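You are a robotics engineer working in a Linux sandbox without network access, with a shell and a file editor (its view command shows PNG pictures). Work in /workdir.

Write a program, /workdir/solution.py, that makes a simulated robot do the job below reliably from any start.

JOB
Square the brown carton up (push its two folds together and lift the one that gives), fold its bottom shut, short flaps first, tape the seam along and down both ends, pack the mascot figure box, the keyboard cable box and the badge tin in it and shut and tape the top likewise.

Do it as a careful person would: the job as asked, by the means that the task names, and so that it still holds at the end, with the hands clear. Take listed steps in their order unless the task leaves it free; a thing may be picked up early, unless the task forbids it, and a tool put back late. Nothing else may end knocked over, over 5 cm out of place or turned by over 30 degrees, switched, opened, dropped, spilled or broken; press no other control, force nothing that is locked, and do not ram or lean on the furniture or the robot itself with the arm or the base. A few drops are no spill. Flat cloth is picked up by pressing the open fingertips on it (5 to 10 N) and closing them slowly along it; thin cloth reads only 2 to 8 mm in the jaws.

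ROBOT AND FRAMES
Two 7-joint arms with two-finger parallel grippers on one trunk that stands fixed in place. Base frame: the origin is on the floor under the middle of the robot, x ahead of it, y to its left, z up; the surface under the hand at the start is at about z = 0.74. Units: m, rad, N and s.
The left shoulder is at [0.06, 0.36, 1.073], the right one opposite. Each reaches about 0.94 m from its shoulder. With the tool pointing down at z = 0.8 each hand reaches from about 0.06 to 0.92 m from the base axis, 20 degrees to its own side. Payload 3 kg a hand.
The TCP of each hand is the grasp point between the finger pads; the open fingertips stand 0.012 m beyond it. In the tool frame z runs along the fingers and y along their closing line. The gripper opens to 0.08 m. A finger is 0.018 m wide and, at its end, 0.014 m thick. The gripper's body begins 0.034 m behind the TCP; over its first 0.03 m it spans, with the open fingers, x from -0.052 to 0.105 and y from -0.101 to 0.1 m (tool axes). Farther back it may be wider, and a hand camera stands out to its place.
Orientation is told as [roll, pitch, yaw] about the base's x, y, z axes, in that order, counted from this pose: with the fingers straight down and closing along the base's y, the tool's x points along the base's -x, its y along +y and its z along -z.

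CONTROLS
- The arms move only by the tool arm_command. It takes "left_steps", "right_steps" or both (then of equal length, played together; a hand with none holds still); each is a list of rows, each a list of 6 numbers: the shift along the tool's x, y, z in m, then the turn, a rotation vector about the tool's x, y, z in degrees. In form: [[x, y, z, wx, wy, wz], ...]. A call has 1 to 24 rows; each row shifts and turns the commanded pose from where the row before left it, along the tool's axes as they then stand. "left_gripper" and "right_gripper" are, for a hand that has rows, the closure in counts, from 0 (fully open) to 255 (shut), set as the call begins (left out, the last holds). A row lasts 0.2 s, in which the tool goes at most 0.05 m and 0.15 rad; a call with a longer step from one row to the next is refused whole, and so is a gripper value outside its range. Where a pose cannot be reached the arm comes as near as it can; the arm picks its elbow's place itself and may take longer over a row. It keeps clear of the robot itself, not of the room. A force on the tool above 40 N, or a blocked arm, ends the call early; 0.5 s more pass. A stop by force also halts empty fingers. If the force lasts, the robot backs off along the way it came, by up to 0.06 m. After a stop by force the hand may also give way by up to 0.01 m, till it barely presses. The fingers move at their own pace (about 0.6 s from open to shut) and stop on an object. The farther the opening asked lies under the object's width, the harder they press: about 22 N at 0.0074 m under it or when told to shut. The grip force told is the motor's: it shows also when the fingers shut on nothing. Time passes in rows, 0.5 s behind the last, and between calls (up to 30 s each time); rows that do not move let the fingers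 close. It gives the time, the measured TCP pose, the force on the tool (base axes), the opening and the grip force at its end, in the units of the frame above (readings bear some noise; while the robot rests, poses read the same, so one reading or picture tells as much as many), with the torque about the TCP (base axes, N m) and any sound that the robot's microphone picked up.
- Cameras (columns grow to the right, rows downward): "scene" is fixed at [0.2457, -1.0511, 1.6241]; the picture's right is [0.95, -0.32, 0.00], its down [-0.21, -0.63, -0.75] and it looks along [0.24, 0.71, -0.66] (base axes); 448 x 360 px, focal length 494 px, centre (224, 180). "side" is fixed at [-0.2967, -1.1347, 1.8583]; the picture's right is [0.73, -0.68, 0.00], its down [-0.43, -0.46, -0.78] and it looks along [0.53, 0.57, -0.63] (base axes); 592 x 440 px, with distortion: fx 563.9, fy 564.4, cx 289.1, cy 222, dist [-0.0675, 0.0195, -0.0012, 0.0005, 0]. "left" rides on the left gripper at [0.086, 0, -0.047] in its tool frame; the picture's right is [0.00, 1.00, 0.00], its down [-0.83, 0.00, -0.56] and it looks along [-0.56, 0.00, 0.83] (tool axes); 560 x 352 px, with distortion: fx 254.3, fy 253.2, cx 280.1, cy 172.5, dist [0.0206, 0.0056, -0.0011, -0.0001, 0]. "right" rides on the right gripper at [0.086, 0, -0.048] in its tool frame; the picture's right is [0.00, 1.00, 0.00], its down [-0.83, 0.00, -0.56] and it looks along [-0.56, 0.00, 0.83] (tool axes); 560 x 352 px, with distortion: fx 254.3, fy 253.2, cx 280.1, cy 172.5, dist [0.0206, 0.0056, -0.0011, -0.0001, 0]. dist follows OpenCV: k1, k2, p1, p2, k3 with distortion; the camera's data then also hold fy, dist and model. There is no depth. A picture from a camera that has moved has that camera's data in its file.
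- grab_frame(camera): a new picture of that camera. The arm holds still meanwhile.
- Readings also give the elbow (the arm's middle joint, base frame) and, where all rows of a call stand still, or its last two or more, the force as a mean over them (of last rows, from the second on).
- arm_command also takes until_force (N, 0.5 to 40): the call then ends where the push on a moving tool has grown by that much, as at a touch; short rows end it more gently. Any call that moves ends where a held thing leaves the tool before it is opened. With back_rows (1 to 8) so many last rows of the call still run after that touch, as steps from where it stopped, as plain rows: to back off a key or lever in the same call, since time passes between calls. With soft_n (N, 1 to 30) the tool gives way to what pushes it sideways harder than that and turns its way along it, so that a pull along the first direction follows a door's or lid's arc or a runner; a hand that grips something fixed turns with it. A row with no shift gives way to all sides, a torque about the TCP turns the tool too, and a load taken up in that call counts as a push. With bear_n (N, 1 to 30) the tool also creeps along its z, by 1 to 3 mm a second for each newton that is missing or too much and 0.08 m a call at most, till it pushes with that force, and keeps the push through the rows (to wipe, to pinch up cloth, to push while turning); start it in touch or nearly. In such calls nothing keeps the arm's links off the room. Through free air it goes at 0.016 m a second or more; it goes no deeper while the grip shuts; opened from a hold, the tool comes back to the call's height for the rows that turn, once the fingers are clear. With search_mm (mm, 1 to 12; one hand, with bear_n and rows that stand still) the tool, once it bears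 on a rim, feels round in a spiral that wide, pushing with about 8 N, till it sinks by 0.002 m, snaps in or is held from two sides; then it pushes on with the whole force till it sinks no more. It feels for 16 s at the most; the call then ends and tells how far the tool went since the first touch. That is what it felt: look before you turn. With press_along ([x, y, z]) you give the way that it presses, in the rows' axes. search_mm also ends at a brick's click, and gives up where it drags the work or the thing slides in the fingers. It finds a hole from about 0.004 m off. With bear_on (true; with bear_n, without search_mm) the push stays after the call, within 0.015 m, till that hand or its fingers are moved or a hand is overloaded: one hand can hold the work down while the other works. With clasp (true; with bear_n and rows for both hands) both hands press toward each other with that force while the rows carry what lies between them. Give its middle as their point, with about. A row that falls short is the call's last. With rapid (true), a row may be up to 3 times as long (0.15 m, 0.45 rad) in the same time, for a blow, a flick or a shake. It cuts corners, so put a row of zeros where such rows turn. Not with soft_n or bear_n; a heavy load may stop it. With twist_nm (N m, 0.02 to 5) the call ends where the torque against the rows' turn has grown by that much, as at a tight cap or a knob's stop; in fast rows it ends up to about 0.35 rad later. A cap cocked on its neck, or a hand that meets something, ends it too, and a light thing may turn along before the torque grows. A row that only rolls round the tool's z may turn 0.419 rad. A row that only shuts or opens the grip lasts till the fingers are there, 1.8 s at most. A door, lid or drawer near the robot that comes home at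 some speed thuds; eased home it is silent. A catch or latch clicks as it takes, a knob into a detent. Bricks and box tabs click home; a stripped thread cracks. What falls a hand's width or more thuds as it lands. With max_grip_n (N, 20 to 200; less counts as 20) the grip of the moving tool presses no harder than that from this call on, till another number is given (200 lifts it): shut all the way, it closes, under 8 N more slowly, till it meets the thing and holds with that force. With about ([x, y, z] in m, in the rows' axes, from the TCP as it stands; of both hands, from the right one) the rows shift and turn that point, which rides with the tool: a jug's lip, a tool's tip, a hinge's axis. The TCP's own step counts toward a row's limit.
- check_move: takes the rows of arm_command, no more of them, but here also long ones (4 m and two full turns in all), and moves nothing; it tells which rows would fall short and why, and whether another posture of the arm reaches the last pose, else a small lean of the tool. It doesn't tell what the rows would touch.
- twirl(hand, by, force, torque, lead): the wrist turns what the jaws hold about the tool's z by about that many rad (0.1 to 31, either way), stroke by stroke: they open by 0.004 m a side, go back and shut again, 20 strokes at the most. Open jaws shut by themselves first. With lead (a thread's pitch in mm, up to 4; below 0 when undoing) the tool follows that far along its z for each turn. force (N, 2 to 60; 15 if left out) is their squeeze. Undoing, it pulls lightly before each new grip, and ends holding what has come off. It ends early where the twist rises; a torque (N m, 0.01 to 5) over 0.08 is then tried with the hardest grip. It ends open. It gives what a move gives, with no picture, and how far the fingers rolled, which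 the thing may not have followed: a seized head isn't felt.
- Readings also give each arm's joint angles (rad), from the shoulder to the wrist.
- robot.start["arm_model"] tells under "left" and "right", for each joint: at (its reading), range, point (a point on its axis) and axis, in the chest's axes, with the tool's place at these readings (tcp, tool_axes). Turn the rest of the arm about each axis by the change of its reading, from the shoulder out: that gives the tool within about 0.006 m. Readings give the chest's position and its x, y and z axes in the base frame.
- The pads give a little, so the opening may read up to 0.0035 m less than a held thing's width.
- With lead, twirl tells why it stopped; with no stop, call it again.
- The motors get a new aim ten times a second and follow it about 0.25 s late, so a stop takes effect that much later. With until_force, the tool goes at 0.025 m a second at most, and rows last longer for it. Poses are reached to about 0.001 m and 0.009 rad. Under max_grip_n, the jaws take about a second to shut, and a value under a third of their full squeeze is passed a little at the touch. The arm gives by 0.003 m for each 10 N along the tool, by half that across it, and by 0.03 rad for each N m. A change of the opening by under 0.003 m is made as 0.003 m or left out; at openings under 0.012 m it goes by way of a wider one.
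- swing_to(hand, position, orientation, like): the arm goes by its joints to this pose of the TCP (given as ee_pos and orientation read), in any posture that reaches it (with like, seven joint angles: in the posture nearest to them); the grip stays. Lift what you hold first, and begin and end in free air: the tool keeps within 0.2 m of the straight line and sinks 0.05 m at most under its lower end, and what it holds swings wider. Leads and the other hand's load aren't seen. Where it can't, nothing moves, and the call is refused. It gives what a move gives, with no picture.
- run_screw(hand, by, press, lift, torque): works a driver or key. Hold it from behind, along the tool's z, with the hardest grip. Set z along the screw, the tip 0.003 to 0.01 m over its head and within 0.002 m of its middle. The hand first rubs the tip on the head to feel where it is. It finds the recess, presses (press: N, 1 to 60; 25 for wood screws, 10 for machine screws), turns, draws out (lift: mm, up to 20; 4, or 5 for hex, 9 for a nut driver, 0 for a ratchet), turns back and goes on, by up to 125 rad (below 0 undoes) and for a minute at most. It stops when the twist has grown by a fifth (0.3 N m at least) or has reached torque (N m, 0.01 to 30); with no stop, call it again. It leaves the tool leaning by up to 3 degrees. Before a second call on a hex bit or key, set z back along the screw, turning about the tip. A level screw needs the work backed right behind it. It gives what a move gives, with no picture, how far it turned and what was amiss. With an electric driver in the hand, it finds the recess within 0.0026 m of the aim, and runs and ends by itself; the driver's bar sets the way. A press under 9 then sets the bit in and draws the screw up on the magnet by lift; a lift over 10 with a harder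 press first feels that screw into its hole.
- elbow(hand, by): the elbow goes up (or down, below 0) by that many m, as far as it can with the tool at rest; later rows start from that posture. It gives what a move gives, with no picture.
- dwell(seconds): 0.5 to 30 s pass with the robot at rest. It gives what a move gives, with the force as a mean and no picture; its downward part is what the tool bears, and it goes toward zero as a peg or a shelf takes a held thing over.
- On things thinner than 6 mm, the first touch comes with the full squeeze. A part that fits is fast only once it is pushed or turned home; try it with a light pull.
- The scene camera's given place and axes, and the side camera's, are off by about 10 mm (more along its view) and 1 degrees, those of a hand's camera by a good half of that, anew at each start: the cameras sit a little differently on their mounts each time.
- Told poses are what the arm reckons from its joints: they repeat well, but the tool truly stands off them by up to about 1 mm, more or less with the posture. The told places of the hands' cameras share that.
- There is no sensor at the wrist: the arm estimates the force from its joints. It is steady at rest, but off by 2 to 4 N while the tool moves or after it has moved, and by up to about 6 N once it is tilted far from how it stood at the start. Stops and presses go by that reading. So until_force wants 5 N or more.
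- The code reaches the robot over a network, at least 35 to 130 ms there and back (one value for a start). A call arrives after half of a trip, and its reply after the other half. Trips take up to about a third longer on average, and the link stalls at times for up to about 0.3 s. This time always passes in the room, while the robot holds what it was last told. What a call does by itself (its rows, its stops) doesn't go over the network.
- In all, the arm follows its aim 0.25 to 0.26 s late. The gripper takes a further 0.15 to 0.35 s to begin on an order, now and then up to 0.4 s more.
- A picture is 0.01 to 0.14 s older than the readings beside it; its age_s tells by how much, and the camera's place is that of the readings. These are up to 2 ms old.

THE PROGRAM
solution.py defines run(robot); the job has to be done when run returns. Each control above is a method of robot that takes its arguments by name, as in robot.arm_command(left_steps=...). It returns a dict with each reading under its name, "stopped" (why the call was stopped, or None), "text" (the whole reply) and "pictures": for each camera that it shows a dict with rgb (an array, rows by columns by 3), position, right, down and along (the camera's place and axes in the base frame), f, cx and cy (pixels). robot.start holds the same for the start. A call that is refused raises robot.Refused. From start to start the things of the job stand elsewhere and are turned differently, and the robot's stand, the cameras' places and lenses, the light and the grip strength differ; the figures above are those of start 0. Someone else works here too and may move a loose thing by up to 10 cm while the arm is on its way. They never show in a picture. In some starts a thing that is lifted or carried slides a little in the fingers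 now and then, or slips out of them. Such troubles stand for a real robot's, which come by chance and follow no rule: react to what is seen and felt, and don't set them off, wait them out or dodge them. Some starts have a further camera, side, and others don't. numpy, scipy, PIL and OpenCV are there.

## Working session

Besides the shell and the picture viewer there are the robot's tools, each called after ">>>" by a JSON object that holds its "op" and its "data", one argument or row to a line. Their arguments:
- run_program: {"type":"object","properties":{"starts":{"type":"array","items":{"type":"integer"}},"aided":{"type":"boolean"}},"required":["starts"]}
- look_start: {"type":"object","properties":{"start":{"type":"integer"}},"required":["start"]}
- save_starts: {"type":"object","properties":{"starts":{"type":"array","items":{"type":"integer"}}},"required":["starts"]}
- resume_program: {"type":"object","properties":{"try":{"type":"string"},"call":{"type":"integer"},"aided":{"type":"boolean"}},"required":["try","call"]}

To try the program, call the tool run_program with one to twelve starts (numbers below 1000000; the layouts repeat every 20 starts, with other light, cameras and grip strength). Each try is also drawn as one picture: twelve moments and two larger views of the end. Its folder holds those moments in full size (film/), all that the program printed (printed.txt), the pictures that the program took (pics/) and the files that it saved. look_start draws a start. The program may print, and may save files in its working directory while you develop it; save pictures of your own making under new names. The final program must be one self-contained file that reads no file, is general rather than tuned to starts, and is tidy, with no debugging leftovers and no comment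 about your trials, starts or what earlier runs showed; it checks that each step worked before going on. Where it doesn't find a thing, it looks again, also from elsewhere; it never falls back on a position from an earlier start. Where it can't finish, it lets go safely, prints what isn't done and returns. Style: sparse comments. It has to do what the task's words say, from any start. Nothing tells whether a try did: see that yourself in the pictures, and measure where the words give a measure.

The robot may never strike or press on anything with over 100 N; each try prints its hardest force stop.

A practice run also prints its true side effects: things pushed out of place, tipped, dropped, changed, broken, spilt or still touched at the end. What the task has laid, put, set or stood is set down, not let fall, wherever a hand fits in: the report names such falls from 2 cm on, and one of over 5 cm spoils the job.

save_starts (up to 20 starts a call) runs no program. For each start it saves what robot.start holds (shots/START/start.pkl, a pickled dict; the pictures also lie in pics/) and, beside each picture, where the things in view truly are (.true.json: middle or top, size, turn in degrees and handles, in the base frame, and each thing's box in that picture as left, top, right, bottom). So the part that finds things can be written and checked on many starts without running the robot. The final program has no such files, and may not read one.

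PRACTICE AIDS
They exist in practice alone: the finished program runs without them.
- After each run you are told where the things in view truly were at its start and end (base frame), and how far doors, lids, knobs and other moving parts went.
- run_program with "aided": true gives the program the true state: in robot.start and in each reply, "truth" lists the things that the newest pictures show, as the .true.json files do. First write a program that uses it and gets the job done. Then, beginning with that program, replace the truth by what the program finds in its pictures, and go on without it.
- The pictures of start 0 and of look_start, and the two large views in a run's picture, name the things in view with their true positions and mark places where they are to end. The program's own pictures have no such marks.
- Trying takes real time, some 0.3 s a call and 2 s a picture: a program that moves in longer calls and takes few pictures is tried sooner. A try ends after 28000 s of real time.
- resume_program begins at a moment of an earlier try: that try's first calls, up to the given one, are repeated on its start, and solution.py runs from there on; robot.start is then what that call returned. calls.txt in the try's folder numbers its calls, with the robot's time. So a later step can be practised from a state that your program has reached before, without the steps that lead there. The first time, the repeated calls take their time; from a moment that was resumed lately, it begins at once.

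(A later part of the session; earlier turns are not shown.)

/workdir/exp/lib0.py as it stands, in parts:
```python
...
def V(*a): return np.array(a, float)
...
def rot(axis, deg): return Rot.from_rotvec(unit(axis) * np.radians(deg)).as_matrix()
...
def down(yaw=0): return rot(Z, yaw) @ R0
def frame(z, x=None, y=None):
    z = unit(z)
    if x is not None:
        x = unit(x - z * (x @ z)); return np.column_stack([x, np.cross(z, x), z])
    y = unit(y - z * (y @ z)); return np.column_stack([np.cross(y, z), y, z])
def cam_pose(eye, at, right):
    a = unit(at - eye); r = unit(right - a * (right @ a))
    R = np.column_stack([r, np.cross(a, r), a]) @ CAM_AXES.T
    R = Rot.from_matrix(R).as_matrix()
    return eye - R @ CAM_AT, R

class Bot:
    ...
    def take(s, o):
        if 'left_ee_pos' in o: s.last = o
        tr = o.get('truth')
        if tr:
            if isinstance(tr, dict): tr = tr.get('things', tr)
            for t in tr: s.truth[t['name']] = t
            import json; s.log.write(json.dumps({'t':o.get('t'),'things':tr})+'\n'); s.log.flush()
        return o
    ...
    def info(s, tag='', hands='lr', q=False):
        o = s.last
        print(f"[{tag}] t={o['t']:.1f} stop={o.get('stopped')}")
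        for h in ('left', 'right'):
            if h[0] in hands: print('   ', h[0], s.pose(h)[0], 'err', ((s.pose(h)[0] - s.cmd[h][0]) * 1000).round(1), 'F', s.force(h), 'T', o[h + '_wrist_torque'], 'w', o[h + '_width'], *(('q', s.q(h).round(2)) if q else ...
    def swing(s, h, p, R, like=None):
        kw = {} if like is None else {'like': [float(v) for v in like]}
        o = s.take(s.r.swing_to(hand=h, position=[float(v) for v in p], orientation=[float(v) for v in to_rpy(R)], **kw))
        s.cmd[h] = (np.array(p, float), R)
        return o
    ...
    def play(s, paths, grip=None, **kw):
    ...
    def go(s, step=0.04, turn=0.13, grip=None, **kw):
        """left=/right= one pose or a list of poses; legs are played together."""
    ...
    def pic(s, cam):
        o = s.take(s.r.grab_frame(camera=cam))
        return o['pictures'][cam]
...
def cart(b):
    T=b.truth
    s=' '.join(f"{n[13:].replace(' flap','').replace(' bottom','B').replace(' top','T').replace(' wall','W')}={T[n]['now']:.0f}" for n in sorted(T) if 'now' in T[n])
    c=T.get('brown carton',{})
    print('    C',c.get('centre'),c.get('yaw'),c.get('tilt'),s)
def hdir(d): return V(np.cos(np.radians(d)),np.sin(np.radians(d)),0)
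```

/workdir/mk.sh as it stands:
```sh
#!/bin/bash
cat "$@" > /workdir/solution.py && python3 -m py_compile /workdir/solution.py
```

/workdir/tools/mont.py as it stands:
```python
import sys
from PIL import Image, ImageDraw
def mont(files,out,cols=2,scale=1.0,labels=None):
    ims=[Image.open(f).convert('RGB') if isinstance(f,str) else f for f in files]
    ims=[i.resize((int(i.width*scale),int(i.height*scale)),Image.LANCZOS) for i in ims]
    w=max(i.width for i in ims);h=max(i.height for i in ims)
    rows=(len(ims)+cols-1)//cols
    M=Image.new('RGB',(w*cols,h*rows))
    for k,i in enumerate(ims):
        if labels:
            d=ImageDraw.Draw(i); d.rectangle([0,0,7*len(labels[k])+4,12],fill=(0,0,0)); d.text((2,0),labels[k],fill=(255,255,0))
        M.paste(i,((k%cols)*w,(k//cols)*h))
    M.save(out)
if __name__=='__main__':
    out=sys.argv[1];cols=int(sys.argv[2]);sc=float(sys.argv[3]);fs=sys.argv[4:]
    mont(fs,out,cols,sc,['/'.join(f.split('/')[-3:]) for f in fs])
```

```bash
cd /workdir; cut -c1-200 runs/004_start8/printed.txt | grep -v -e ^left_ -e ^right_ -e ^chest | head -40; python3 tools/mont.py v/a.png 3 1 $(ls runs/004_start8/pics/*.png | tail -4) runs/004_start8/film/11*
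```

```text
    C None None None backB=0 backT=0 backW=178 frontB=0 frontT=0 leftB=0 leftT=0 leftW=2 rightB=-0
[left in] t=6.8 stop=None
    l [ 0.3827 -0.0079  0.7545] err [-0.1 -0.4  0. ] F [-1.6 -0.4 -1.8] T [-0.22, -0.14, 0.07] w 0.0488
    r [ 0.4787 -0.3909  0.7546] err [ 0.3 -0.1  0.1] F [ 1.6 -0.3 -0.9] T [-0.19, 0.5, 0.23] w 0.0488
[touch] t=9.2 stop=stopped in row 9 (right hand): the force on the tool changed by as much as was asked; the commanded pose now lies on the row's line, as far along as the tool got
    l [ 0.3824 -0.0061  0.7542] err [-0.4  1.4 -0.3] F [-1.5  0.5 -0.5] T [-0.04, -0.14, -0.15] w 0.0488
    r [ 0.4744 -0.3729  0.7546] err [0. 0. 0.] F [ 1.1  0.9 -0.9] T [-0.41, 0.19, 0.16] w 0.0488
    C None None None backB=0 backT=0 backW=178 frontB=0 frontT=0 leftB=0 leftT=0 leftW=2 rightB=-0
t: 9.2
[F15] t=10.6 stop=None
    l [ 0.3816 -0.0023  0.754 ] err [-1.2  5.2 -0.5] F [-3.4 10.5  0.7] T [0.04, -0.27, -0.22] w 0.0488
    r [ 0.4727 -0.3689  0.7552] err [0. 0. 0.] F [  4.2 -14.5  -1.3] T [-0.1, 0.36, 0.19] w 0.0488
    C None None None backB=0 backT=0 backW=178 frontB=0 frontT=0 leftB=0 leftT=0 leftW=2 rightB=-0
[F22] t=12.1 stop=None
    l [ 0.3814 -0.0007  0.7542] err [-1.4  6.8 -0.3] F [-4.6 14.7  2.6] T [0.11, -0.17, -0.13] w 0.0488
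    r [ 0.4722 -0.3672  0.7554] err [0. 0. 0.] F [  5.7 -18.2  -2.5] T [-0.27, 0.23, 0.19] w 0.0488
    C None None None backB=0 backT=0 backW=178 frontB=0 frontT=0 leftB=0 leftT=0 leftW=2 rightB=-0
[F30] t=13.5 stop=None
    l [0.381  0.0021 0.7538] err [-1.8  9.6 -0.7] F [-8.1 21.5  6.1] T [0.44, -0.45, -0.27] w 0.0488
    r [ 0.472  -0.3642  0.7559] err [0. 0. 0.] F [  7.4 -26.3   0.2] T [-0.44, 0.12, -0.01] w 0.0488
    C None None None backB=0 backT=0 backW=178 frontB=0 frontT=0 leftB=0 leftT=0 leftW=2 rightB=-0
t: 13.5
right joints allow a turn about the tool's z of: [4.712, -2.618]
[up0] t=15.1 stop=None
    l [0.3809 0.003  0.7541] err [-1.9 10.5 -0.4] F [-8.5 23.9  6.9] T [0.46, -0.48, -0.29] w 0.0488
    r [ 0.4718 -0.3634  0.7612] err [0. 0. 0.] F [  9.2 -28.   -0.3] T [-0.52, 0.12, 0.21] w 0.0488
    C None None None backB=0 backT=0 backW=176 frontB=0 frontT=0 leftB=0 leftT=0 leftW=4 rightB=-0
[up1] t=16.8 stop=None
    l [0.3808 0.0032 0.7541] err [-2.  10.7 -0.4] F [-8.7 24.5  7. ] T [0.46, -0.47, -0.23] w 0.0488
    r [ 0.4724 -0.3621  0.7695] err [0. 0. 0.] F [  8.6 -28.3   1.7] T [-0.42, -0.15, -0.02] w 0.0488
    C None None None backB=0 backT=0 backW=172 frontB=0 frontT=0 leftB=0 leftT=0 leftW=8 rightB=-0
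[up2] t=18.4 stop=None
    l [0.3808 0.0034 0.754 ] err [-2.  10.9 -0.5] F [-8.  19.9  2.4] T [0.09, -0.58, -0.05] w 0.0488
    r [ 0.4715 -0.36    0.7793] err [0. 0. 0.] F [  6.1 -18.5  -0.2] T [0.07, 0.17, -0.19] w 0.0488
    C None None None backB=0 backT=0 backW=167 frontB=0 frontT=0 leftB=0 leftT=0 leftW=13 rightB=-0
    C None None None backB=0 backT=0 backW=166 frontB=0 frontT=0 leftB=0 leftT=0 leftW=14 rightB=0 rightT=0 rightW=14
[up3] t=20.4 stop=None
    l [0.3808 0.0033 0.7539] err [-2.  10.8 -0.6] F [-8.4 24.8  5.7] T [0.36, -0.44, -0.15] w 0.0488
    r [ 0.4705 -0.3557  0.7932] err [0. 0. 0.] F [  7.1 -25.2   3.3] T [-0.24, 0.38, 0.11] w 0.0488
    C None None None backB=0 backT=0 backW=160 frontB=0 frontT=0 leftB=0 leftT=0 leftW=20 rightB=-0 rightT=0 rightW=20
```

View /workdir/v/a.png

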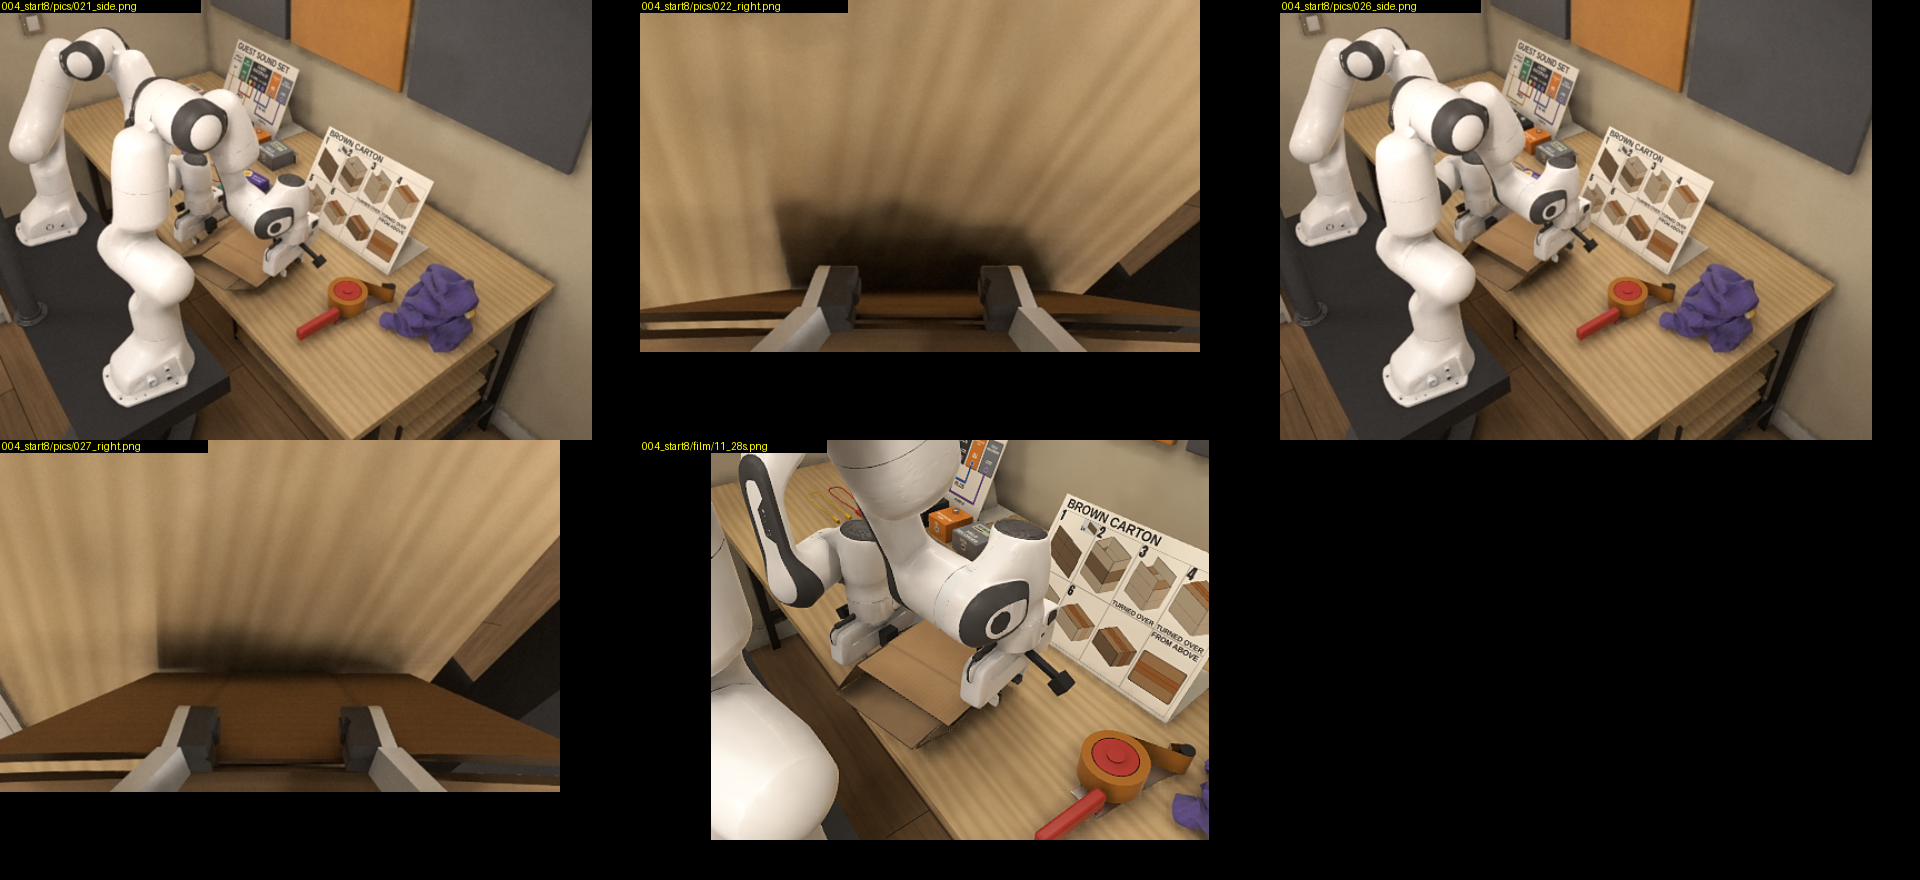

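```bash
cd /workdir; cat > exp/e3.py <<'EOF'
def run(robot):
    b = Bot(robot)
    b.pic('side'); cart(b)
    a=hdir(-76); bb=np.cross(Z,a)
    p0=b.cmd['right'][0]; l0=b.cmd['left'][0]
    for k in range(4):
        b.go(right=(p0+0.012*(k+1)*(a-0.5*Z),None),step=0.004); b.info('back','r'); cart(b)
    b.go(left=(l0-0.02*a,None))
    for k in range(2):
        b.take(robot.dwell(seconds=3)); cart(b)
    b.pic('scene'); cart(b)
EOF
./mk.sh exp/lib0.py exp/e3.py
```

```text
(no output)
```

>>> {"op": "resume_program", "data": {
  "try": "004_start8",
  "call": 20,
  "aided": true
}}

```text
start 8: the program ran to its end; ended at 42 s after 9 calls; force stops 0; side effects: none; picture: runs/005_start8/film.png
truly, at the start (base frame, m): mascot figure box middle [0.667, 0.139, 0.767], turned -80.0 degrees; brown carton inside top [0.367, -0.13, 0.818], turned -76.0 degrees; keyboard cable box middle [0.573, 0.13, 0.762], turned -84.0 degrees; badge tin middle [0.478, 0.12, 0.761], turned -84.0 degrees; prize board middle [0.573, 0.13, 0.743], turned -84.0 degrees; brown carton back top flap middle [0.533, -0.243, 0.751], turned to 0.0 degrees (shut 90.0, open 0.0); brown carton back wall middle [0.447, -0.264, 0.751], turned to 178.0 degrees (shut 90.0, open 0.0); brown carton left top flap middle [0.485, -0.069, 0.748], turned to 0.0 degrees (shut 90.0, open 0.0); purple lead middle [0.605, 0.345, 0.743]; brown carton front top flap middle [0.496, -0.097, 0.742], turned to 0.0 degrees (shut 90.0, open 0.0); brown carton back bottom flap middle [0.361, -0.286, 0.751], turned to 0.0 degrees (shut 90.0, open 0.0); brown carton right bottom flap middle [0.372, -0.314, 0.744], turned to -0.0 degrees (shut 90.0, open 0.0); brown carton left wall middle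 [0.403, -0.09, 0.748], turned to 2.0 degrees (shut 90.0, open 0.0); blue lead middle [0.684, 0.345, 0.743]; red tape gun middle [0.513, -0.494, 0.769], turned 0.0 degrees; carton leaflet middle [0.805, -0.258, 0.873], turned -87.0 degrees
truly, at the end (base frame, m): brown carton middle [0.41, -0.119, 0.742], turned -76.0 degrees; mascot figure box middle [0.667, 0.139, 0.767], turned -80.0 degrees; brown carton inside top [0.367, -0.13, 0.818], turned -76.0 degrees; keyboard cable box middle [0.573, 0.13, 0.762], turned -84.0 degrees; badge tin middle [0.478, 0.12, 0.761], turned -84.0 degrees; brown carton left wall middle [0.402, -0.086, 0.767], turned to 16.8 degrees (shut 90.0, open 0.0); brown carton right wall middle [0.453, -0.291, 0.764], turned to 16.8 degrees (shut 90.0, open 0.0); brown carton back wall middle [0.445, -0.258, 0.789], turned to 163.2 degrees (shut 90.0, open 0.0); brown carton left top flap middle [0.484, -0.065, 0.767], turned to 0.0 degrees (shut 90.0, open 0.0); brown carton left bottom flap middle [0.319, -0.107, 0.767], turned to 0.0 degrees (shut 90.0, open 0.0); brown carton right top flap middle [0.536, -0.27, 0.763], turned to -0.0 degrees (shut 90.0, open 0.0); brown carton right bottom flap middle [0.371, -0.311, 0.763], turned to -0.0 degrees (shut 90.0, open 0.0); brown carton back top flap middle [0.531, -0.236, 0.789], turned to 0.0 degrees (shut 90.0, open 0.0); brown carton back bottom flap middle [0.359, -0.28, 0.789], turned to 0.0 degrees (shut 90.0, open 0.0); brown carton front top flap middle [0.496, -0.097, 0.742], turned to 0.1 degrees (shut 90.0, open 0.0); brown carton front bottom flap middle [0.324, -0.14, 0.742], turned to 0.1 degrees (shut 90.0, open 0.0)
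truly, parts that move: brown carton back top flap turns from 90 (shut) to 0 (open) degrees: 0 at the start, 0 to 0 on the way, 0 at the end; brown carton back wall turns from 90 (shut) to 0 (open) degrees: 178 at the start, 125.2 to 178 on the way, 163.2 at the end; brown carton left top flap turns from 90 (shut) to 0 (open) degrees: 0 at the start, 0 to 0 on the way, 0 at the end; brown carton front top flap turns from 90 (shut) to 0 (open) degrees: 0 at the start, 0 to 0.1 on the way, 0.1 at the end; brown carton back bottom flap turns from 90 (shut) to 0 (open) degrees: 0 at the start, 0 to 0 on the way, 0 at the end; brown carton right bottom flap turns from 90 (shut) to 0 (open) degrees: -0 at the start, -0 to -0 on the way, -0 at the end; brown carton left wall turns from 90 (shut) to 0 (open) degrees: 2 at the start, 2 to 54.8 on the way, 16.8 at the end; brown carton left bottom flap turns from 90 (shut) to 0 (open) degrees: 0 at the start, 0 to 0 on the way, 0 at the end
    C [0.41, -0.118, 0.742] -76.0 0 backB=0 backT=0 backW=125 frontB=0 frontT=0 leftB=0 leftT=0 leftW=55 rightB=-0 rightW=55
[back] t=28.9 stop=None
    r [ 0.4615 -0.324   0.8594] err [-1.   2.2  0.5] F [ 0.8 -1.   0.4] T [-0.37, 0.11, 0.0] w 0.0488
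    C [0.41, -0.119, 0.743] -76.0 0 backB=0 backT=0 backW=130 frontB=0 frontT=0 leftB=0 leftT=0 leftW=50 rightB=-0 rightW=50
[back] t=30.4 stop=None
    r [ 0.4646 -0.3355  0.8534] err [-0.8  2.4  0.5] F [ 2.8  1.9 -0.6] T [-0.49, 0.4, 0.03] w 0.0488
    C [0.41, -0.119, 0.745] -76.0 2 backB=0 backT=0 backW=138 frontB=0 frontT=0 leftB=0 leftT=0 leftW=42 rightB=-0 rightW=42
[back] t=31.8 stop=None
    r [ 0.4673 -0.3473  0.8467] err [-1.   2.2 -0.2] F [ 0.2  1.  -1.8] T [-0.53, 0.22, 0.15] w 0.0488
    C [0.41, -0.119, 0.748] -76.0 4 backB=0 backT=0 backW=147 frontB=0 frontT=0 leftB=0 leftT=0 leftW=33 rightB=-0 rightW=33
[back] t=33.3 stop=None
    r [ 0.4706 -0.3582  0.8405] err [-0.6  3.  -0.4] F [1.6 2.  0.1] T [-0.39, 0.31, 0.23] w 0.0488
    C [0.41, -0.119, 0.742] -76.0 0 backB=0 backT=0 backW=163 frontB=0 frontT=0 leftB=0 leftT=0 leftW=17 rightB=-0 rightW=17
    C [0.41, -0.119, 0.742] -76.0 0 backB=0 backT=0 backW=163 frontB=0 frontT=0 leftB=0 leftT=0 leftW=17 rightB=-0 rightW=17
    C [0.41, -0.119, 0.742] -76.0 0 backB=0 backT=0 backW=163 frontB=0 frontT=0 leftB=0 leftT=0 leftW=17 rightB=-0 rightW=17
    C [0.41, -0.119, 0.742] -76.0 0 backB=0 backT=0 backW=163 frontB=0 frontT=0 leftB=0 leftT=0 leftW=17 rightB=-0 rightT=-0 rightW=17
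```

```bash
cd /workdir; cut -c1-200 runs/005*/printed.txt
```

```text
    C [0.41, -0.118, 0.742] -76.0 0 backB=0 backT=0 backW=125 frontB=0 frontT=0 leftB=0 leftT=0 leftW=55 rightB=-0 rightW=55
[back] t=28.9 stop=None
    r [ 0.4615 -0.324   0.8594] err [-1.   2.2  0.5] F [ 0.8 -1.   0.4] T [-0.37, 0.11, 0.0] w 0.0488
    C [0.41, -0.119, 0.743] -76.0 0 backB=0 backT=0 backW=130 frontB=0 frontT=0 leftB=0 leftT=0 leftW=50 rightB=-0 rightW=50
[back] t=30.4 stop=None
    r [ 0.4646 -0.3355  0.8534] err [-0.8  2.4  0.5] F [ 2.8  1.9 -0.6] T [-0.49, 0.4, 0.03] w 0.0488
    C [0.41, -0.119, 0.745] -76.0 2 backB=0 backT=0 backW=138 frontB=0 frontT=0 leftB=0 leftT=0 leftW=42 rightB=-0 rightW=42
[back] t=31.8 stop=None
    r [ 0.4673 -0.3473  0.8467] err [-1.   2.2 -0.2] F [ 0.2  1.  -1.8] T [-0.53, 0.22, 0.15] w 0.0488
    C [0.41, -0.119, 0.748] -76.0 4 backB=0 backT=0 backW=147 frontB=0 frontT=0 leftB=0 leftT=0 leftW=33 rightB=-0 rightW=33
[back] t=33.3 stop=None
    r [ 0.4706 -0.3582  0.8405] err [-0.6  3.  -0.4] F [1.6 2.  0.1] T [-0.39, 0.31, 0.23] w 0.0488
    C [0.41, -0.119, 0.742] -76.0 0 backB=0 backT=0 backW=163 frontB=0 frontT=0 leftB=0 leftT=0 leftW=17 rightB=-0 rightW=17
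    C [0.41, -0.119, 0.742] -76.0 0 backB=0 backT=0 backW=163 frontB=0 frontT=0 leftB=0 leftT=0 leftW=17 rightB=-0 rightW=17
    C [0.41, -0.119, 0.742] -76.0 0 backB=0 backT=0 backW=163 frontB=0 frontT=0 leftB=0 leftT=0 leftW=17 rightB=-0 rightW=17
    C [0.41, -0.119, 0.742] -76.0 0 backB=0 backT=0 backW=163 frontB=0 frontT=0 leftB=0 leftT=0 leftW=17 rightB=-0 rightT=-0 rightW=17
```

```bash
cd /workdir
cat > exp/e4.py <<'EOF'
def run(robot):
    b = Bot(robot)
    b.go(left=(V(0.45,0.10,1.0),down(0)),right=(V(0.45,-0.28,1.0),None))
    for eye,at,r in ((V(0.42,-0.17,1.06),V(0.43,0.10,1.05),X),):
        p,R=cam_pose(eye,at,r); b.swing('right',p,R); b.info('look',q=True); b.pic('right')
    b.go(left=(None,down(90))); b.info('look'); b.pic('right')
    b.go(left=(None,down(-90))); b.info('look'); b.pic('right')
    b.swing('right',V(0.48,-0.36,1.0),down(60))
    t=b.truth['brown carton inside']; a=hdir(t['yaw']); bb=np.cross(Z,a)
    c=V(*t['top'])+0.045*bb; c[2]=0.7433
    B=c+0.105*a
    def state(al,rho,tl,tr,pre,zl,zr):
        L=B+0.21*(-np.cos(np.radians(rho))*a+np.sin(np.radians(rho))*Z)
        R=B+0.15*(np.cos(np.radians(al-rho))*a+np.sin(np.radians(al-rho))*Z)
        RL=rot(bb,-tl)@frame(-Z,x=-a); RR=rot(bb,tr)@frame(-Z,x=a)
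        r=0.009+0.0033*min(1,al/60)
        return (L+RL@V(r,0,-zl)+pre*a,RL),(R+RR@V(r,0,-zr)-pre*a,RR)
    keys=np.array([[2,0,0,0,.0105,.0095,.0045],[10,0,0,0,.0105,.0095,.0045],[25,0,0,0,.005,.0095,.004],[40,0,0,0,.002,.009,.003],
          [60,12,3,0,.001,.006,.003],[90,32,10,0,.001,.003,.003],[128,54,24,5,.001,.002,.003]])
    def at(al): return [np.interp(al,keys[:,0],keys[:,k]) for k in range(7)]
    l,r=state(2,0,0,0,-0.012,.0095,.0045)
    b.go(left=(l[0]+0.12*Z,l[1]),right=(r[0]+0.12*Z,r[1]),grip={'left':100,'right':100})
    b.go(left=l,right=r,step=0.02); b.pic('side')
    l,r=state(*at(2)); b.go(left=l,right=r,step=0.004); b.info('squeezed'); cart(b)
    for a0,a1,n in ((2,10,8),(10,40,10),(40,60,6),(60,90,8),(90,110,6),(110,128,6)):
        S=[state(*at(x)) for x in np.linspace(a0,a1,n+1)[1:]]
        b.play({'left':[s[0] for s in S],'right':[s[1] for s in S]}); b.info(f'a{a1}',q=a1==128); cart(b)
    b.pic('side'); b.pic('scene')
    k0=np.array(at(128))
    for k1 in ([105,35,22,0,.001,.002,.003],[95,20,25,0,.001,.002,.003],[90,12,28,0,0,.002,.003],[80,10,25,0,0,.002,.003]):
        k1=np.array(k1); S=[state(*(k0+(k1-k0)*x)) for x in np.linspace(0,1,7)[1:]]; k0=k1
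        b.play({'left':[s[0] for s in S],'right':[s[1] for s in S]}); b.info(f'a{k1[0]}'); cart(b)
    b.go(left=(b.cmd['left'][0]-0.03*a+0.02*Z,None),right=(b.cmd['right'][0]+0.03*a,None),step=0.01); b.pic('side'); cart(b)
EOF
./mk.sh exp/lib0.py exp/e4.py
```

```text
(no output)
```

>>> {"op": "run_program", "data": {
  "starts": [8],
  "aided": true
}}

```text
start 8: the program crashed; ended at 1 s after 2 calls; force stops 0; side effects: none; picture: runs/006_start8/film.png
truly, at the start (base frame, m): mascot figure box middle [0.667, 0.139, 0.767], turned -80.0 degrees; brown carton inside top [0.367, -0.13, 0.818], turned -76.0 degrees; keyboard cable box middle [0.573, 0.13, 0.762], turned -84.0 degrees; badge tin middle [0.478, 0.12, 0.761], turned -84.0 degrees; prize board middle [0.573, 0.13, 0.743], turned -84.0 degrees; brown carton back top flap middle [0.533, -0.243, 0.751], turned to 0.0 degrees (shut 90.0, open 0.0); brown carton back wall middle [0.447, -0.264, 0.751], turned to 178.0 degrees (shut 90.0, open 0.0); brown carton left top flap middle [0.485, -0.069, 0.748], turned to 0.0 degrees (shut 90.0, open 0.0); purple lead middle [0.605, 0.345, 0.743]; brown carton front top flap middle [0.496, -0.097, 0.742], turned to 0.0 degrees (shut 90.0, open 0.0); brown carton back bottom flap middle [0.361, -0.286, 0.751], turned to 0.0 degrees (shut 90.0, open 0.0); brown carton right bottom flap middle [0.372, -0.314, 0.744], turned to -0.0 degrees (shut 90.0, open 0.0); brown carton left wall middle [0.403, -0.09, 0.748], turned to 2.0 degrees (shut 90.0, open 0.0); blue lead middle [0.684, 0.345, 0.743]; red tape gun middle [0.513, -0.494, 0.769], turned 0.0 degrees; carton leaflet middle [0.805, -0.258, 0.873], turned -87.0 degrees
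truly, at the end (base frame, m): mascot figure box middle [0.667, 0.139, 0.767], turned -80.0 degrees; brown carton inside top [0.367, -0.13, 0.818], turned -76.0 degrees; keyboard cable box middle [0.573, 0.13, 0.762], turned -84.0 degrees; badge tin middle [0.478, 0.12, 0.761], turned -84.0 degrees; brown carton back wall middle [0.447, -0.264, 0.751], turned to 178.0 degrees (shut 90.0, open 0.0); brown carton back bottom flap middle [0.361, -0.286, 0.751], turned to 0.0 degrees (shut 90.0, open 0.0); brown carton back top flap middle [0.533, -0.243, 0.751], turned to 0.0 degrees (shut 90.0, open 0.0); brown carton right bottom flap middle [0.372, -0.314, 0.744], turned to -0.0 degrees (shut 90.0, open 0.0); prize board middle [0.573, 0.13, 0.743], turned -84.0 degrees; brown carton left top flap middle [0.485, -0.069, 0.748], turned to 0.0 degrees (shut 90.0, open 0.0); brown carton left wall middle [0.403, -0.09, 0.748], turned to 2.0 degrees (shut 90.0, open 0.0); brown carton front bottom flap middle [0.324, -0.141, 0.742], turned to 0.0 degrees (shut 90.0, open 0.0); brown carton front top flap middle [0.496, -0.097, 0.742], turned to 0.0 degrees (shut 90.0, open 0.0); red tape gun middle [0.513, -0.494, 0.769], turned 0.0 degrees; brown carton left bottom flap middle [0.32, -0.11, 0.748], turned to 0.0 degrees (shut 90.0, open 0.0); purple lead middle [0.605, 0.345, 0.743]
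truly, parts that move: brown carton back top flap turns from 90 (shut) to 0 (open) degrees: 0 at the start, 0 to 0 on the way, 0 at the end; brown carton back wall turns from 90 (shut) to 0 (open) degrees: 178 at the start, 178 to 178 on the way, 178 at the end; brown carton left top flap turns from 90 (shut) to 0 (open) degrees: 0 at the start, 0 to 0 on the way, 0 at the end; brown carton front top flap turns from 90 (shut) to 0 (open) degrees: 0 at the start, 0 to 0 on the way, 0 at the end; brown carton back bottom flap turns from 90 (shut) to 0 (open) degrees: 0 at the start, 0 to 0 on the way, 0 at the end; brown carton right bottom flap turns from 90 (shut) to 0 (open) degrees: -0 at the start, -0 to -0 on the way, -0 at the end; brown carton left wall turns from 90 (shut) to 0 (open) degrees: 2 at the start, 2 to 2 on the way, 2 at the end; brown carton front bottom flap turns from 90 (shut) to 0 (open) degrees: 0 at the start, 0 to 0 on the way, 0 at the end
Traceback (most recent call last):
  File "solution.py", line 117, in run
    p,R=cam_pose(eye,at,r); b.swing('right',p,R); b.info('look',q=True); b.pic('right')
                            ~~~~~~~^^^^^^^^^^^^^
  File "solution.py", line 53, in swing
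    o = s.take(s.r.swing_to(hand=h, position=[float(v) for v in p], orientation=[float(v) for v in to_rpy(R)], **kw))
               ~~~~~~~~~~~~^^^^^^^^^^^^^^^^^^^^^^^^^^^^^^^^^^^^^^^^^^^^^^^^^^^^^^^^^^^^^^^^^^^^^^^^^^^^^^^^^^^^^^^^^
Refused: it found no way there; nothing moved
```

```bash
cd /workdir; d=$(ls -d runs/* | tail -1); cut -c1-170 $d/printed.txt | head -48;  python3 tools/mont.py v/a.png 3 1.1 $(ls $d/pics/*.png | tail -7 | grep -v 'XX')
```

```text
Traceback (most recent call last):
  File "solution.py", line 117, in run
    p,R=cam_pose(eye,at,r); b.swing('right',p,R); b.info('look',q=True); b.pic('right')
                            ~~~~~~~^^^^^^^^^^^^^
  File "solution.py", line 53, in swing
    o = s.take(s.r.swing_to(hand=h, position=[float(v) for v in p], orientation=[float(v) for v in to_rpy(R)], **kw))
               ~~~~~~~~~~~~^^^^^^^^^^^^^^^^^^^^^^^^^^^^^^^^^^^^^^^^^^^^^^^^^^^^^^^^^^^^^^^^^^^^^^^^^^^^^^^^^^^^^^^^^
Refused: it found no way there; nothing moved
```

View /workdir/v/a.png

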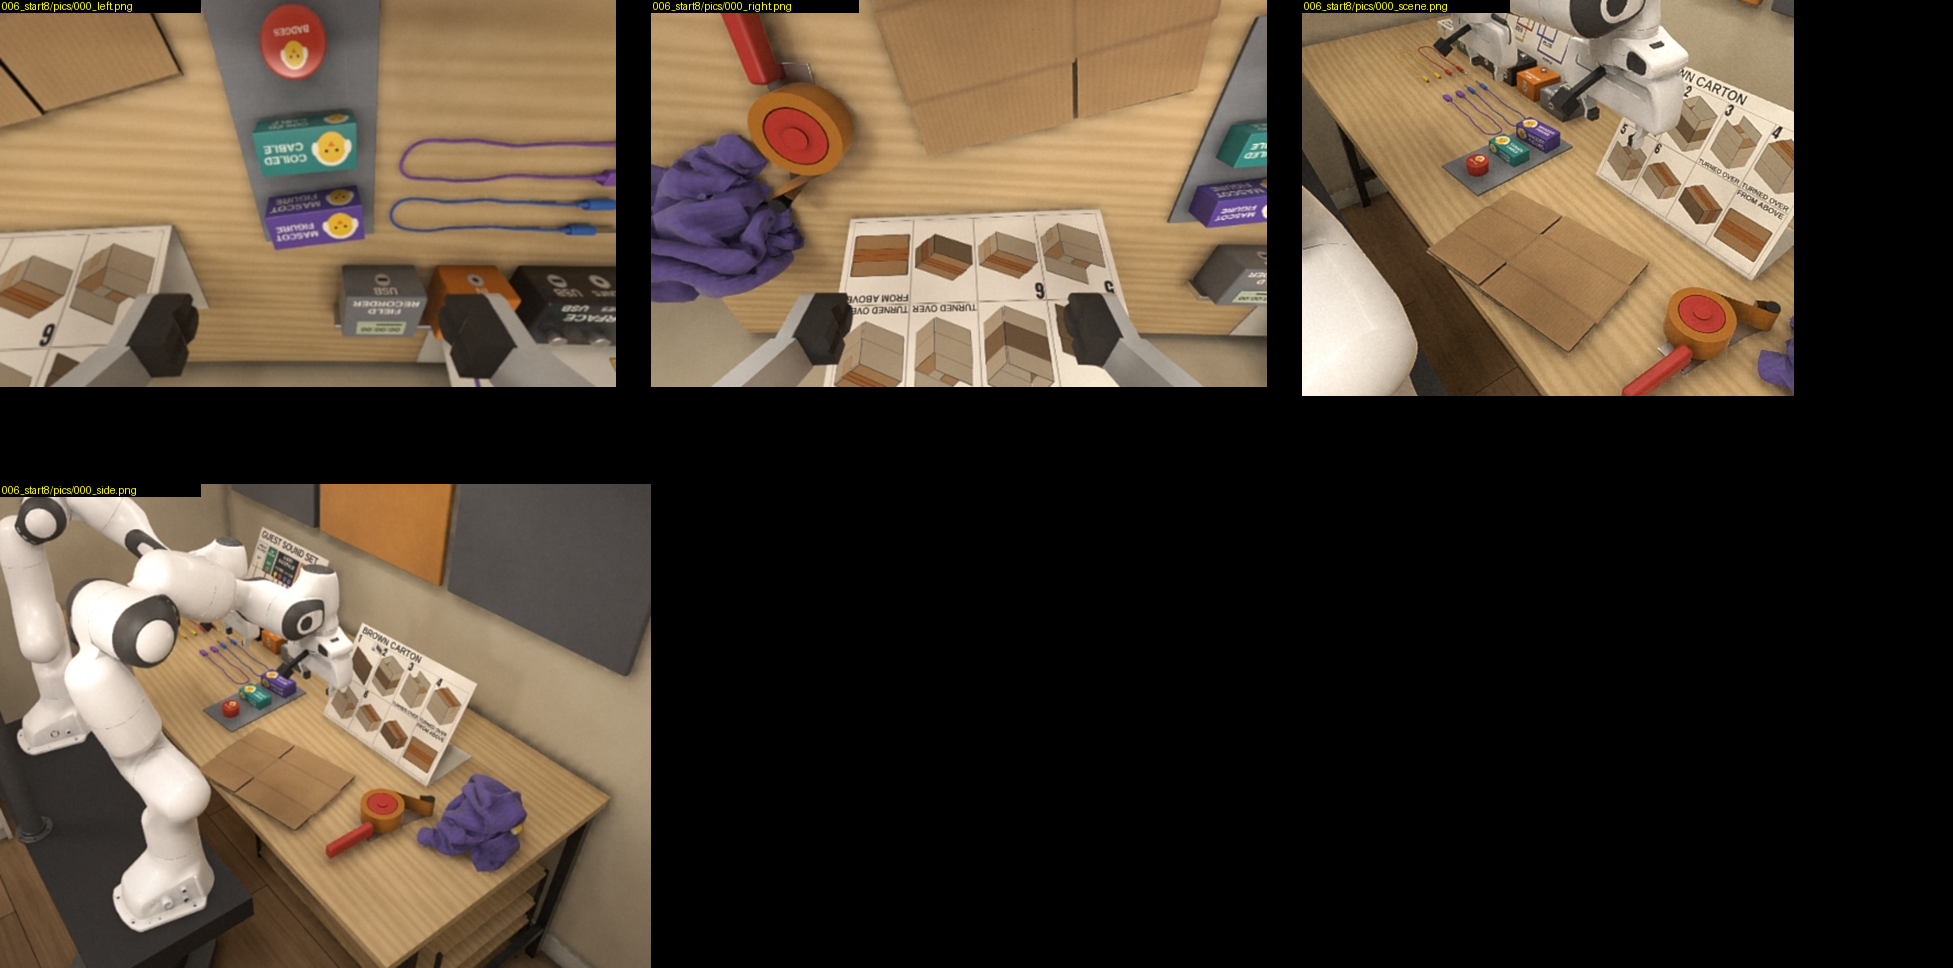

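```bash
cd /workdir; sed -i 's/V(0.43,0.10,1.05),X)/V(0.43,0.10,1.03),-X)/' exp/e4.py; ./mk.sh exp/lib0.py exp/e4.py
```

```text
(no output)
```

>>> {"op": "run_program", "data": {
  "starts": [8],
  "aided": true
}}

```text
start 8: the program ran to its end; ended at 44 s after 27 calls; force stops 1, the hardest at 42 N; side effects: none; picture: runs/007_start8/film.png
truly, at the start (base frame, m): mascot figure box middle [0.667, 0.139, 0.767], turned -80.0 degrees; brown carton inside top [0.367, -0.13, 0.818], turned -76.0 degrees; keyboard cable box middle [0.573, 0.13, 0.762], turned -84.0 degrees; badge tin middle [0.478, 0.12, 0.761], turned -84.0 degrees; prize board middle [0.573, 0.13, 0.743], turned -84.0 degrees; brown carton back top flap middle [0.533, -0.243, 0.751], turned to 0.0 degrees (shut 90.0, open 0.0); brown carton back wall middle [0.447, -0.264, 0.751], turned to 178.0 degrees (shut 90.0, open 0.0); brown carton left top flap middle [0.485, -0.069, 0.748], turned to 0.0 degrees (shut 90.0, open 0.0); purple lead middle [0.605, 0.345, 0.743]; brown carton front top flap middle [0.496, -0.097, 0.742], turned to 0.0 degrees (shut 90.0, open 0.0); brown carton back bottom flap middle [0.361, -0.286, 0.751], turned to 0.0 degrees (shut 90.0, open 0.0); brown carton right bottom flap middle [0.372, -0.314, 0.744], turned to -0.0 degrees (shut 90.0, open 0.0); brown carton left wall middle [0.403, -0.09, 0.748], turned to 2.0 degrees (shut 90.0, open 0.0); blue lead middle [0.684, 0.345, 0.743]; red tape gun middle [0.513, -0.494, 0.769], turned 0.0 degrees; carton leaflet middle [0.805, -0.258, 0.873], turned -87.0 degrees
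truly, at the end (base frame, m): mascot figure box middle [0.667, 0.139, 0.767], turned -80.0 degrees; brown carton inside top [0.364, -0.116, 0.819], turned -76.0 degrees; keyboard cable box middle [0.573, 0.13, 0.762], turned -84.0 degrees; badge tin middle [0.478, 0.12, 0.761], turned -84.0 degrees; brown carton left wall middle [0.4, -0.075, 0.748], turned to 2.0 degrees (shut 90.0, open 0.0); brown carton left top flap middle [0.482, -0.055, 0.748], turned to 0.1 degrees (shut 90.0, open 0.0); brown carton left bottom flap middle [0.317, -0.096, 0.748], turned to 0.2 degrees (shut 90.0, open 0.0); brown carton right wall middle [0.451, -0.279, 0.744], turned to 2.0 degrees (shut 90.0, open 0.0); brown carton back wall middle [0.444, -0.25, 0.751], turned to 178.0 degrees (shut 90.0, open 0.0); brown carton front top flap middle [0.493, -0.083, 0.742], turned to 0.0 degrees (shut 90.0, open 0.0); brown carton front bottom flap middle [0.321, -0.126, 0.742], turned to -0.1 degrees (shut 90.0, open 0.0); brown carton right top flap middle [0.533, -0.258, 0.744], turned to 0.1 degrees (shut 90.0, open 0.0); brown carton right bottom flap middle [0.369, -0.3, 0.744], turned to -0.1 degrees (shut 90.0, open 0.0); brown carton back top flap middle [0.53, -0.228, 0.751], turned to 0.3 degrees (shut 90.0, open 0.0); brown carton back bottom flap middle [0.358, -0.272, 0.751], turned to 0.4 degrees (shut 90.0, open 0.0); red tape gun middle [0.513, -0.494, 0.769], turned 0.0 degrees
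truly, parts that move: brown carton back top flap turns from 90 (shut) to 0 (open) degrees: 0 at the start, 0 to 0.3 on the way, 0.3 at the end; brown carton back wall turns from 90 (shut) to 0 (open) degrees: 178 at the start, 178 to 178 on the way, 178 at the end; brown carton left top flap turns from 90 (shut) to 0 (open) degrees: 0 at the start, 0 to 0.1 on the way, 0.1 at the end; brown carton front top flap turns from 90 (shut) to 0 (open) degrees: 0 at the start, 0 to 0 on the way, 0 at the end; brown carton back bottom flap turns from 90 (shut) to 0 (open) degrees: 0 at the start, 0 to 0.4 on the way, 0.4 at the end; brown carton right bottom flap turns from 90 (shut) to 0 (open) degrees: -0 at the start, -0.1 to -0 on the way, -0.1 at the end; brown carton left wall turns from 90 (shut) to 0 (open) degrees: 2 at the start, 2 to 2.1 on the way, 2 at the end; brown carton front bottom flap turns from 90 (shut) to 0 (open) degrees: 0 at the start, -0.1 to 0.1 on the way, -0.1 at the end
] err [ 0.7  0.5 -0.3] F [-1.2  0.3 -1.5] T [-0.18, -0.23, 0.09] w 0.0488
    r [ 0.4584 -0.3102  0.874 ] err [ 0.4 -1.1  0.5] F [ 0.7  0.7 -0.6] T [-0.27, 0.17, -0.06] w 0.0488
    C None None None backB=0 backT=0 backW=178 frontB=-0 frontT=0 leftB=0 leftT=0 leftW=2 rightB=-0
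[a110] t=33.0 stop=None
    l [ 0.3966 -0.0615  0.8867] err [ 0.1  0.7 -0.1] F [-2.9 -0.5 -1. ] T [-0.06, -0.42, 0.05] w 0.0488
    r [ 0.4541 -0.2913  0.8837] err [ 0.8 -1.   0.5] F [-1.9  1.  -1.6] T [-0.18, -0.16, -0.09] w 0.0488
    C None None None backB=0 backT=0 backW=178 frontB=-0 frontT=0 leftB=0 leftT=0 leftW=2 rightB=-0
[a128] t=34.8 stop=None
    l [ 0.4043 -0.0895  0.9097] err [ 0.8  1.  -0.3] F [-2.2  0.9 -0.5] T [-0.22, 0.01, 0.18] w 0.0488 q [ 0.18  0.29  0.71  2.42  0.06  0.13 -0.55]
    r [ 0.4496 -0.2731  0.8897] err [ 0.7 -0.8  0.3] F [ 1.1 -0.5 -2.4] T [-0.23, 0.12, 0.17] w 0.0488 q [ 0.88 -0.11 -0.7   2.73  0.04  0.5  -1.66]
    C None None None backB=0 backT=0 backW=178 frontB=-0 frontT=0 leftB=0 leftT=0 leftW=2 rightB=-0
[a105.0] t=37.0 stop=None
    l [ 0.3916 -0.0429  0.861 ] err [-0.2  0.4  0. ] F [-2.3 -0.9 -1.6] T [-0.17, -0.22, 0.23] w 0.0488
    r [ 0.4519 -0.2827  0.8876] err [ 0.7 -1.   0.3] F [ 0.1  0.3 -2.7] T [-0.21, 0.15, 0.09] w 0.0488
    C None None None backB=0 backT=0 backW=178 frontB=-0 frontT=0 leftB=0 leftT=0 leftW=2 rightB=-0 rightW=2
[a95.0] t=38.8 stop=None
    l [ 0.3855 -0.0185  0.811 ] err [-0.2  0.4 -0.7] F [-2.4 -0.1 -0.5] T [0.09, -0.29, 0.27] w 0.0488
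    r [ 0.4487 -0.2703  0.8908] err [ 0.5 -0.7 -0.4] F [ 0.7 -1.4 -0.2] T [0.03, 0.2, 0.01] w 0.0488
    C None None None backB=0 backT=0 backW=178 frontB=-0 frontT=0 leftB=0 leftT=0 leftW=2 rightB=-0 rightW=2
[a90.0] t=40.6 stop=None
    l [ 0.3832 -0.0098  0.7827] err [-0.3  0.4 -0.3] F [-2.1  0.  -1.6] T [-0.09, -0.12, 0.33] w 0.0488
    r [ 0.4472 -0.2636  0.8936] err [ 0.6 -0.4  0.6] F [2.2 0.1 0.3] T [-0.21, 0.16, 0.09] w 0.0488
    C None None None backB=0 backT=0 backW=178 frontB=-0 frontT=0 leftB=0 leftT=0 leftW=2 rightB=-0 rightW=2
[a80.0] t=42.5 stop=None
    l [ 0.383  -0.0081  0.7761] err [-0.1  0.6 -0.3] F [-3.5 -1.  -0.2] T [-0.03, -0.4, 0.22] w 0.0488
    r [ 0.4516 -0.2833  0.8871] err [ 0.1 -0.6 -0.2] F [-0.2  1.7 -0.9] T [-0.39, 0.28, 0.17] w 0.0488
    C None None None backB=0 backT=0 backW=178 frontB=-0 frontT=0 leftB=0 leftT=0 leftW=2 rightB=-0 rightW=2
    C None None None backB=0 backT=0 backW=178 frontB=-0 frontT=0 leftB=0 leftT=0 leftW=2 rightB=-0 rightW=2
```

```bash
cd /workdir; d=$(ls -d runs/* | tail -1); cut -c1-170 $d/printed.txt | head -40;  python3 tools/mont.py v/a.png 4 0.85 $(ls $d/pics/*.png | tail -7)
```

```text
[look] t=4.2 stop=None
    l [0.4502 0.1004 1.0004] err [0.2 0.4 0.4] F [-0.9  1.9 -1.2] T [-0.25, 0.02, -0.03] w 0.0799 q [ 0.42 -0.14  0.17  2.43  0.03  0.86  0.56]
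    r [ 0.4237 -0.0785  1.0944] err [ 0.5 -0.5  0. ] F [ 2.7 -0.6  1. ] T [-0.26, 0.24, 0.19] w 0.0799 q [ 1.34 -0.64 -0.8   2.67  0.56  0.49 -1.44]
[look] t=7.8 stop=None
    l [0.4502 0.0992 1.0004] err [ 0.2 -0.8  0.4] F [-2.1 -0.9  0.8] T [-0.06, -0.08, -0.13] w 0.0799
    r [ 0.4235 -0.0785  1.0944] err [ 0.3 -0.5  0. ] F [ 1.5 -0.3  2.5] T [-0.51, 0.17, 0.1] w 0.0799
[look] t=14.3 stop=None
    l [0.4505 0.0997 1.0002] err [ 0.5 -0.3  0.2] F [-0.3 -0.9 -2.3] T [-0.02, -0.19, -0.04] w 0.0799
    r [ 0.4237 -0.0783  1.0944] err [ 0.5 -0.3  0. ] F [ 2.1 -0.2  2.5] T [-0.57, 0.12, 0.18] w 0.0799
[squeezed] t=22.4 stop=None
    l [ 0.3836 -0.0087  0.753 ] err [-2.   9.9  0.2] F [-8.9 27.   9.1] T [0.04, 0.23, -0.28] w 0.0492
    r [ 0.4742 -0.375   0.7536] err [ 2.2 -9.9  0.6] F [  5.5 -27.4   0.4] T [-0.3, 0.15, 0.4] w 0.0492
    C None None None backB=0 backT=0 backW=178 frontB=0 frontT=0 leftB=0 leftT=0 leftW=2 rightB=-0
[a10] t=24.6 stop=None
    l [ 0.3835 -0.0083  0.7528] err [-2.   9.9  0. ] F [-7.5 26.4  8.2] T [0.0, 0.21, -0.33] w 0.0488
    r [ 0.4736 -0.3738  0.774 ] err [  2.  -10.4   0.2] F [  9.2 -30.3   1.7] T [-0.28, 0.25, 0.36] w 0.0488
    C None None None backB=0 backT=0 backW=178 frontB=0 frontT=0 leftB=0 leftT=0 leftW=2 rightB=-0
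[a40] t=27.2 stop=None
    l [0.3811 0.0011 0.7523] err [-1.9  9.4  0. ] F [-7.8 24.3  6. ] T [0.08, -0.22, -0.3] w 0.0488
    r [ 0.4692 -0.351   0.8456] err [ 3.1 -9.6  2.9] F [  8.1 -32.8   6.3] T [0.21, 0.36, 0.23] w 0.0492
    C None None None backB=0 backT=0 backW=178 frontB=0 frontT=0 leftB=0 leftT=0 leftW=2 rightB=-0
[a60] t=28.9 stop=stopped in row 5 (left hand): the force on the tool passed its limit at 42 N (the readings are from after the stop); the commanded pose is now the measu
    l [0.3787 0.0073 0.7678] err [0. 0. 0.] F [-1.   0.   0.4] T [-0.1, -0.08, -0.06] w 0.0488
    r [ 0.4678 -0.3449  0.8548] err [0. 0. 0.] F [ 0.5 -0.4  0.4] T [-0.22, 0.09, 0.03] w 0.0488
    C None None None backB=0 backT=0 backW=178 frontB=-0 frontT=0 leftB=0 leftT=0 leftW=2 rightB=-0
[a90] t=31.1 stop=None
    l [ 0.3909 -0.0364  0.8551] err [ 0.7  0.5 -0.3] F [-1.2  0.3 -1.5] T [-0.18, -0.23, 0.09] w 0.0488
    r [ 0.4584 -0.3102  0.874 ] err [ 0.4 -1.1  0.5] F [ 0.7  0.7 -0.6] T [-0.27, 0.17, -0.06] w 0.0488
    C None None None backB=0 backT=0 backW=178 frontB=-0 frontT=0 leftB=0 leftT=0 leftW=2 rightB=-0
[a110] t=33.0 stop=None
    l [ 0.3966 -0.0615  0.8867] err [ 0.1  0.7 -0.1] F [-2.9 -0.5 -1. ] T [-0.06, -0.42, 0.05] w 0.0488
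    r [ 0.4541 -0.2913  0.8837] err [ 0.8 -1.   0.5] F [-1.9  1.  -1.6] T [-0.18, -0.16, -0.09] w 0.0488
    C None None None backB=0 backT=0 backW=178 frontB=-0 frontT=0 leftB=0 leftT=0 leftW=2 rightB=-0
[a128] t=34.8 stop=None
    l [ 0.4043 -0.0895  0.9097] err [ 0.8  1.  -0.3] F [-2.2  0.9 -0.5] T [-0.22, 0.01, 0.18] w 0.0488 q [ 0.18  0.29  0.71  2.42  0.06  0.13 -0.55]
    r [ 0.4496 -0.2731  0.8897] err [ 0.7 -0.8  0.3] F [ 1.1 -0.5 -2.4] T [-0.23, 0.12, 0.17] w 0.0488 q [ 0.88 -0.11 -0.7   2.73  0.04  0.5  -1.66]
    C None None None backB=0 backT=0 backW=178 frontB=-0 frontT=0 leftB=0 leftT=0 leftW=2 rightB=-0
[a105.0] t=37.0 stop=None
    l [ 0.3916 -0.0429  0.861 ] err [-0.2  0.4  0. ] F [-2.3 -0.9 -1.6] T [-0.17, -0.22, 0.23] w 0.0488
    r [ 0.4519 -0.2827  0.8876] err [ 0.7 -1.   0.3] F [ 0.1  0.3 -2.7] T [-0.21, 0.15, 0.09] w 0.0488
```

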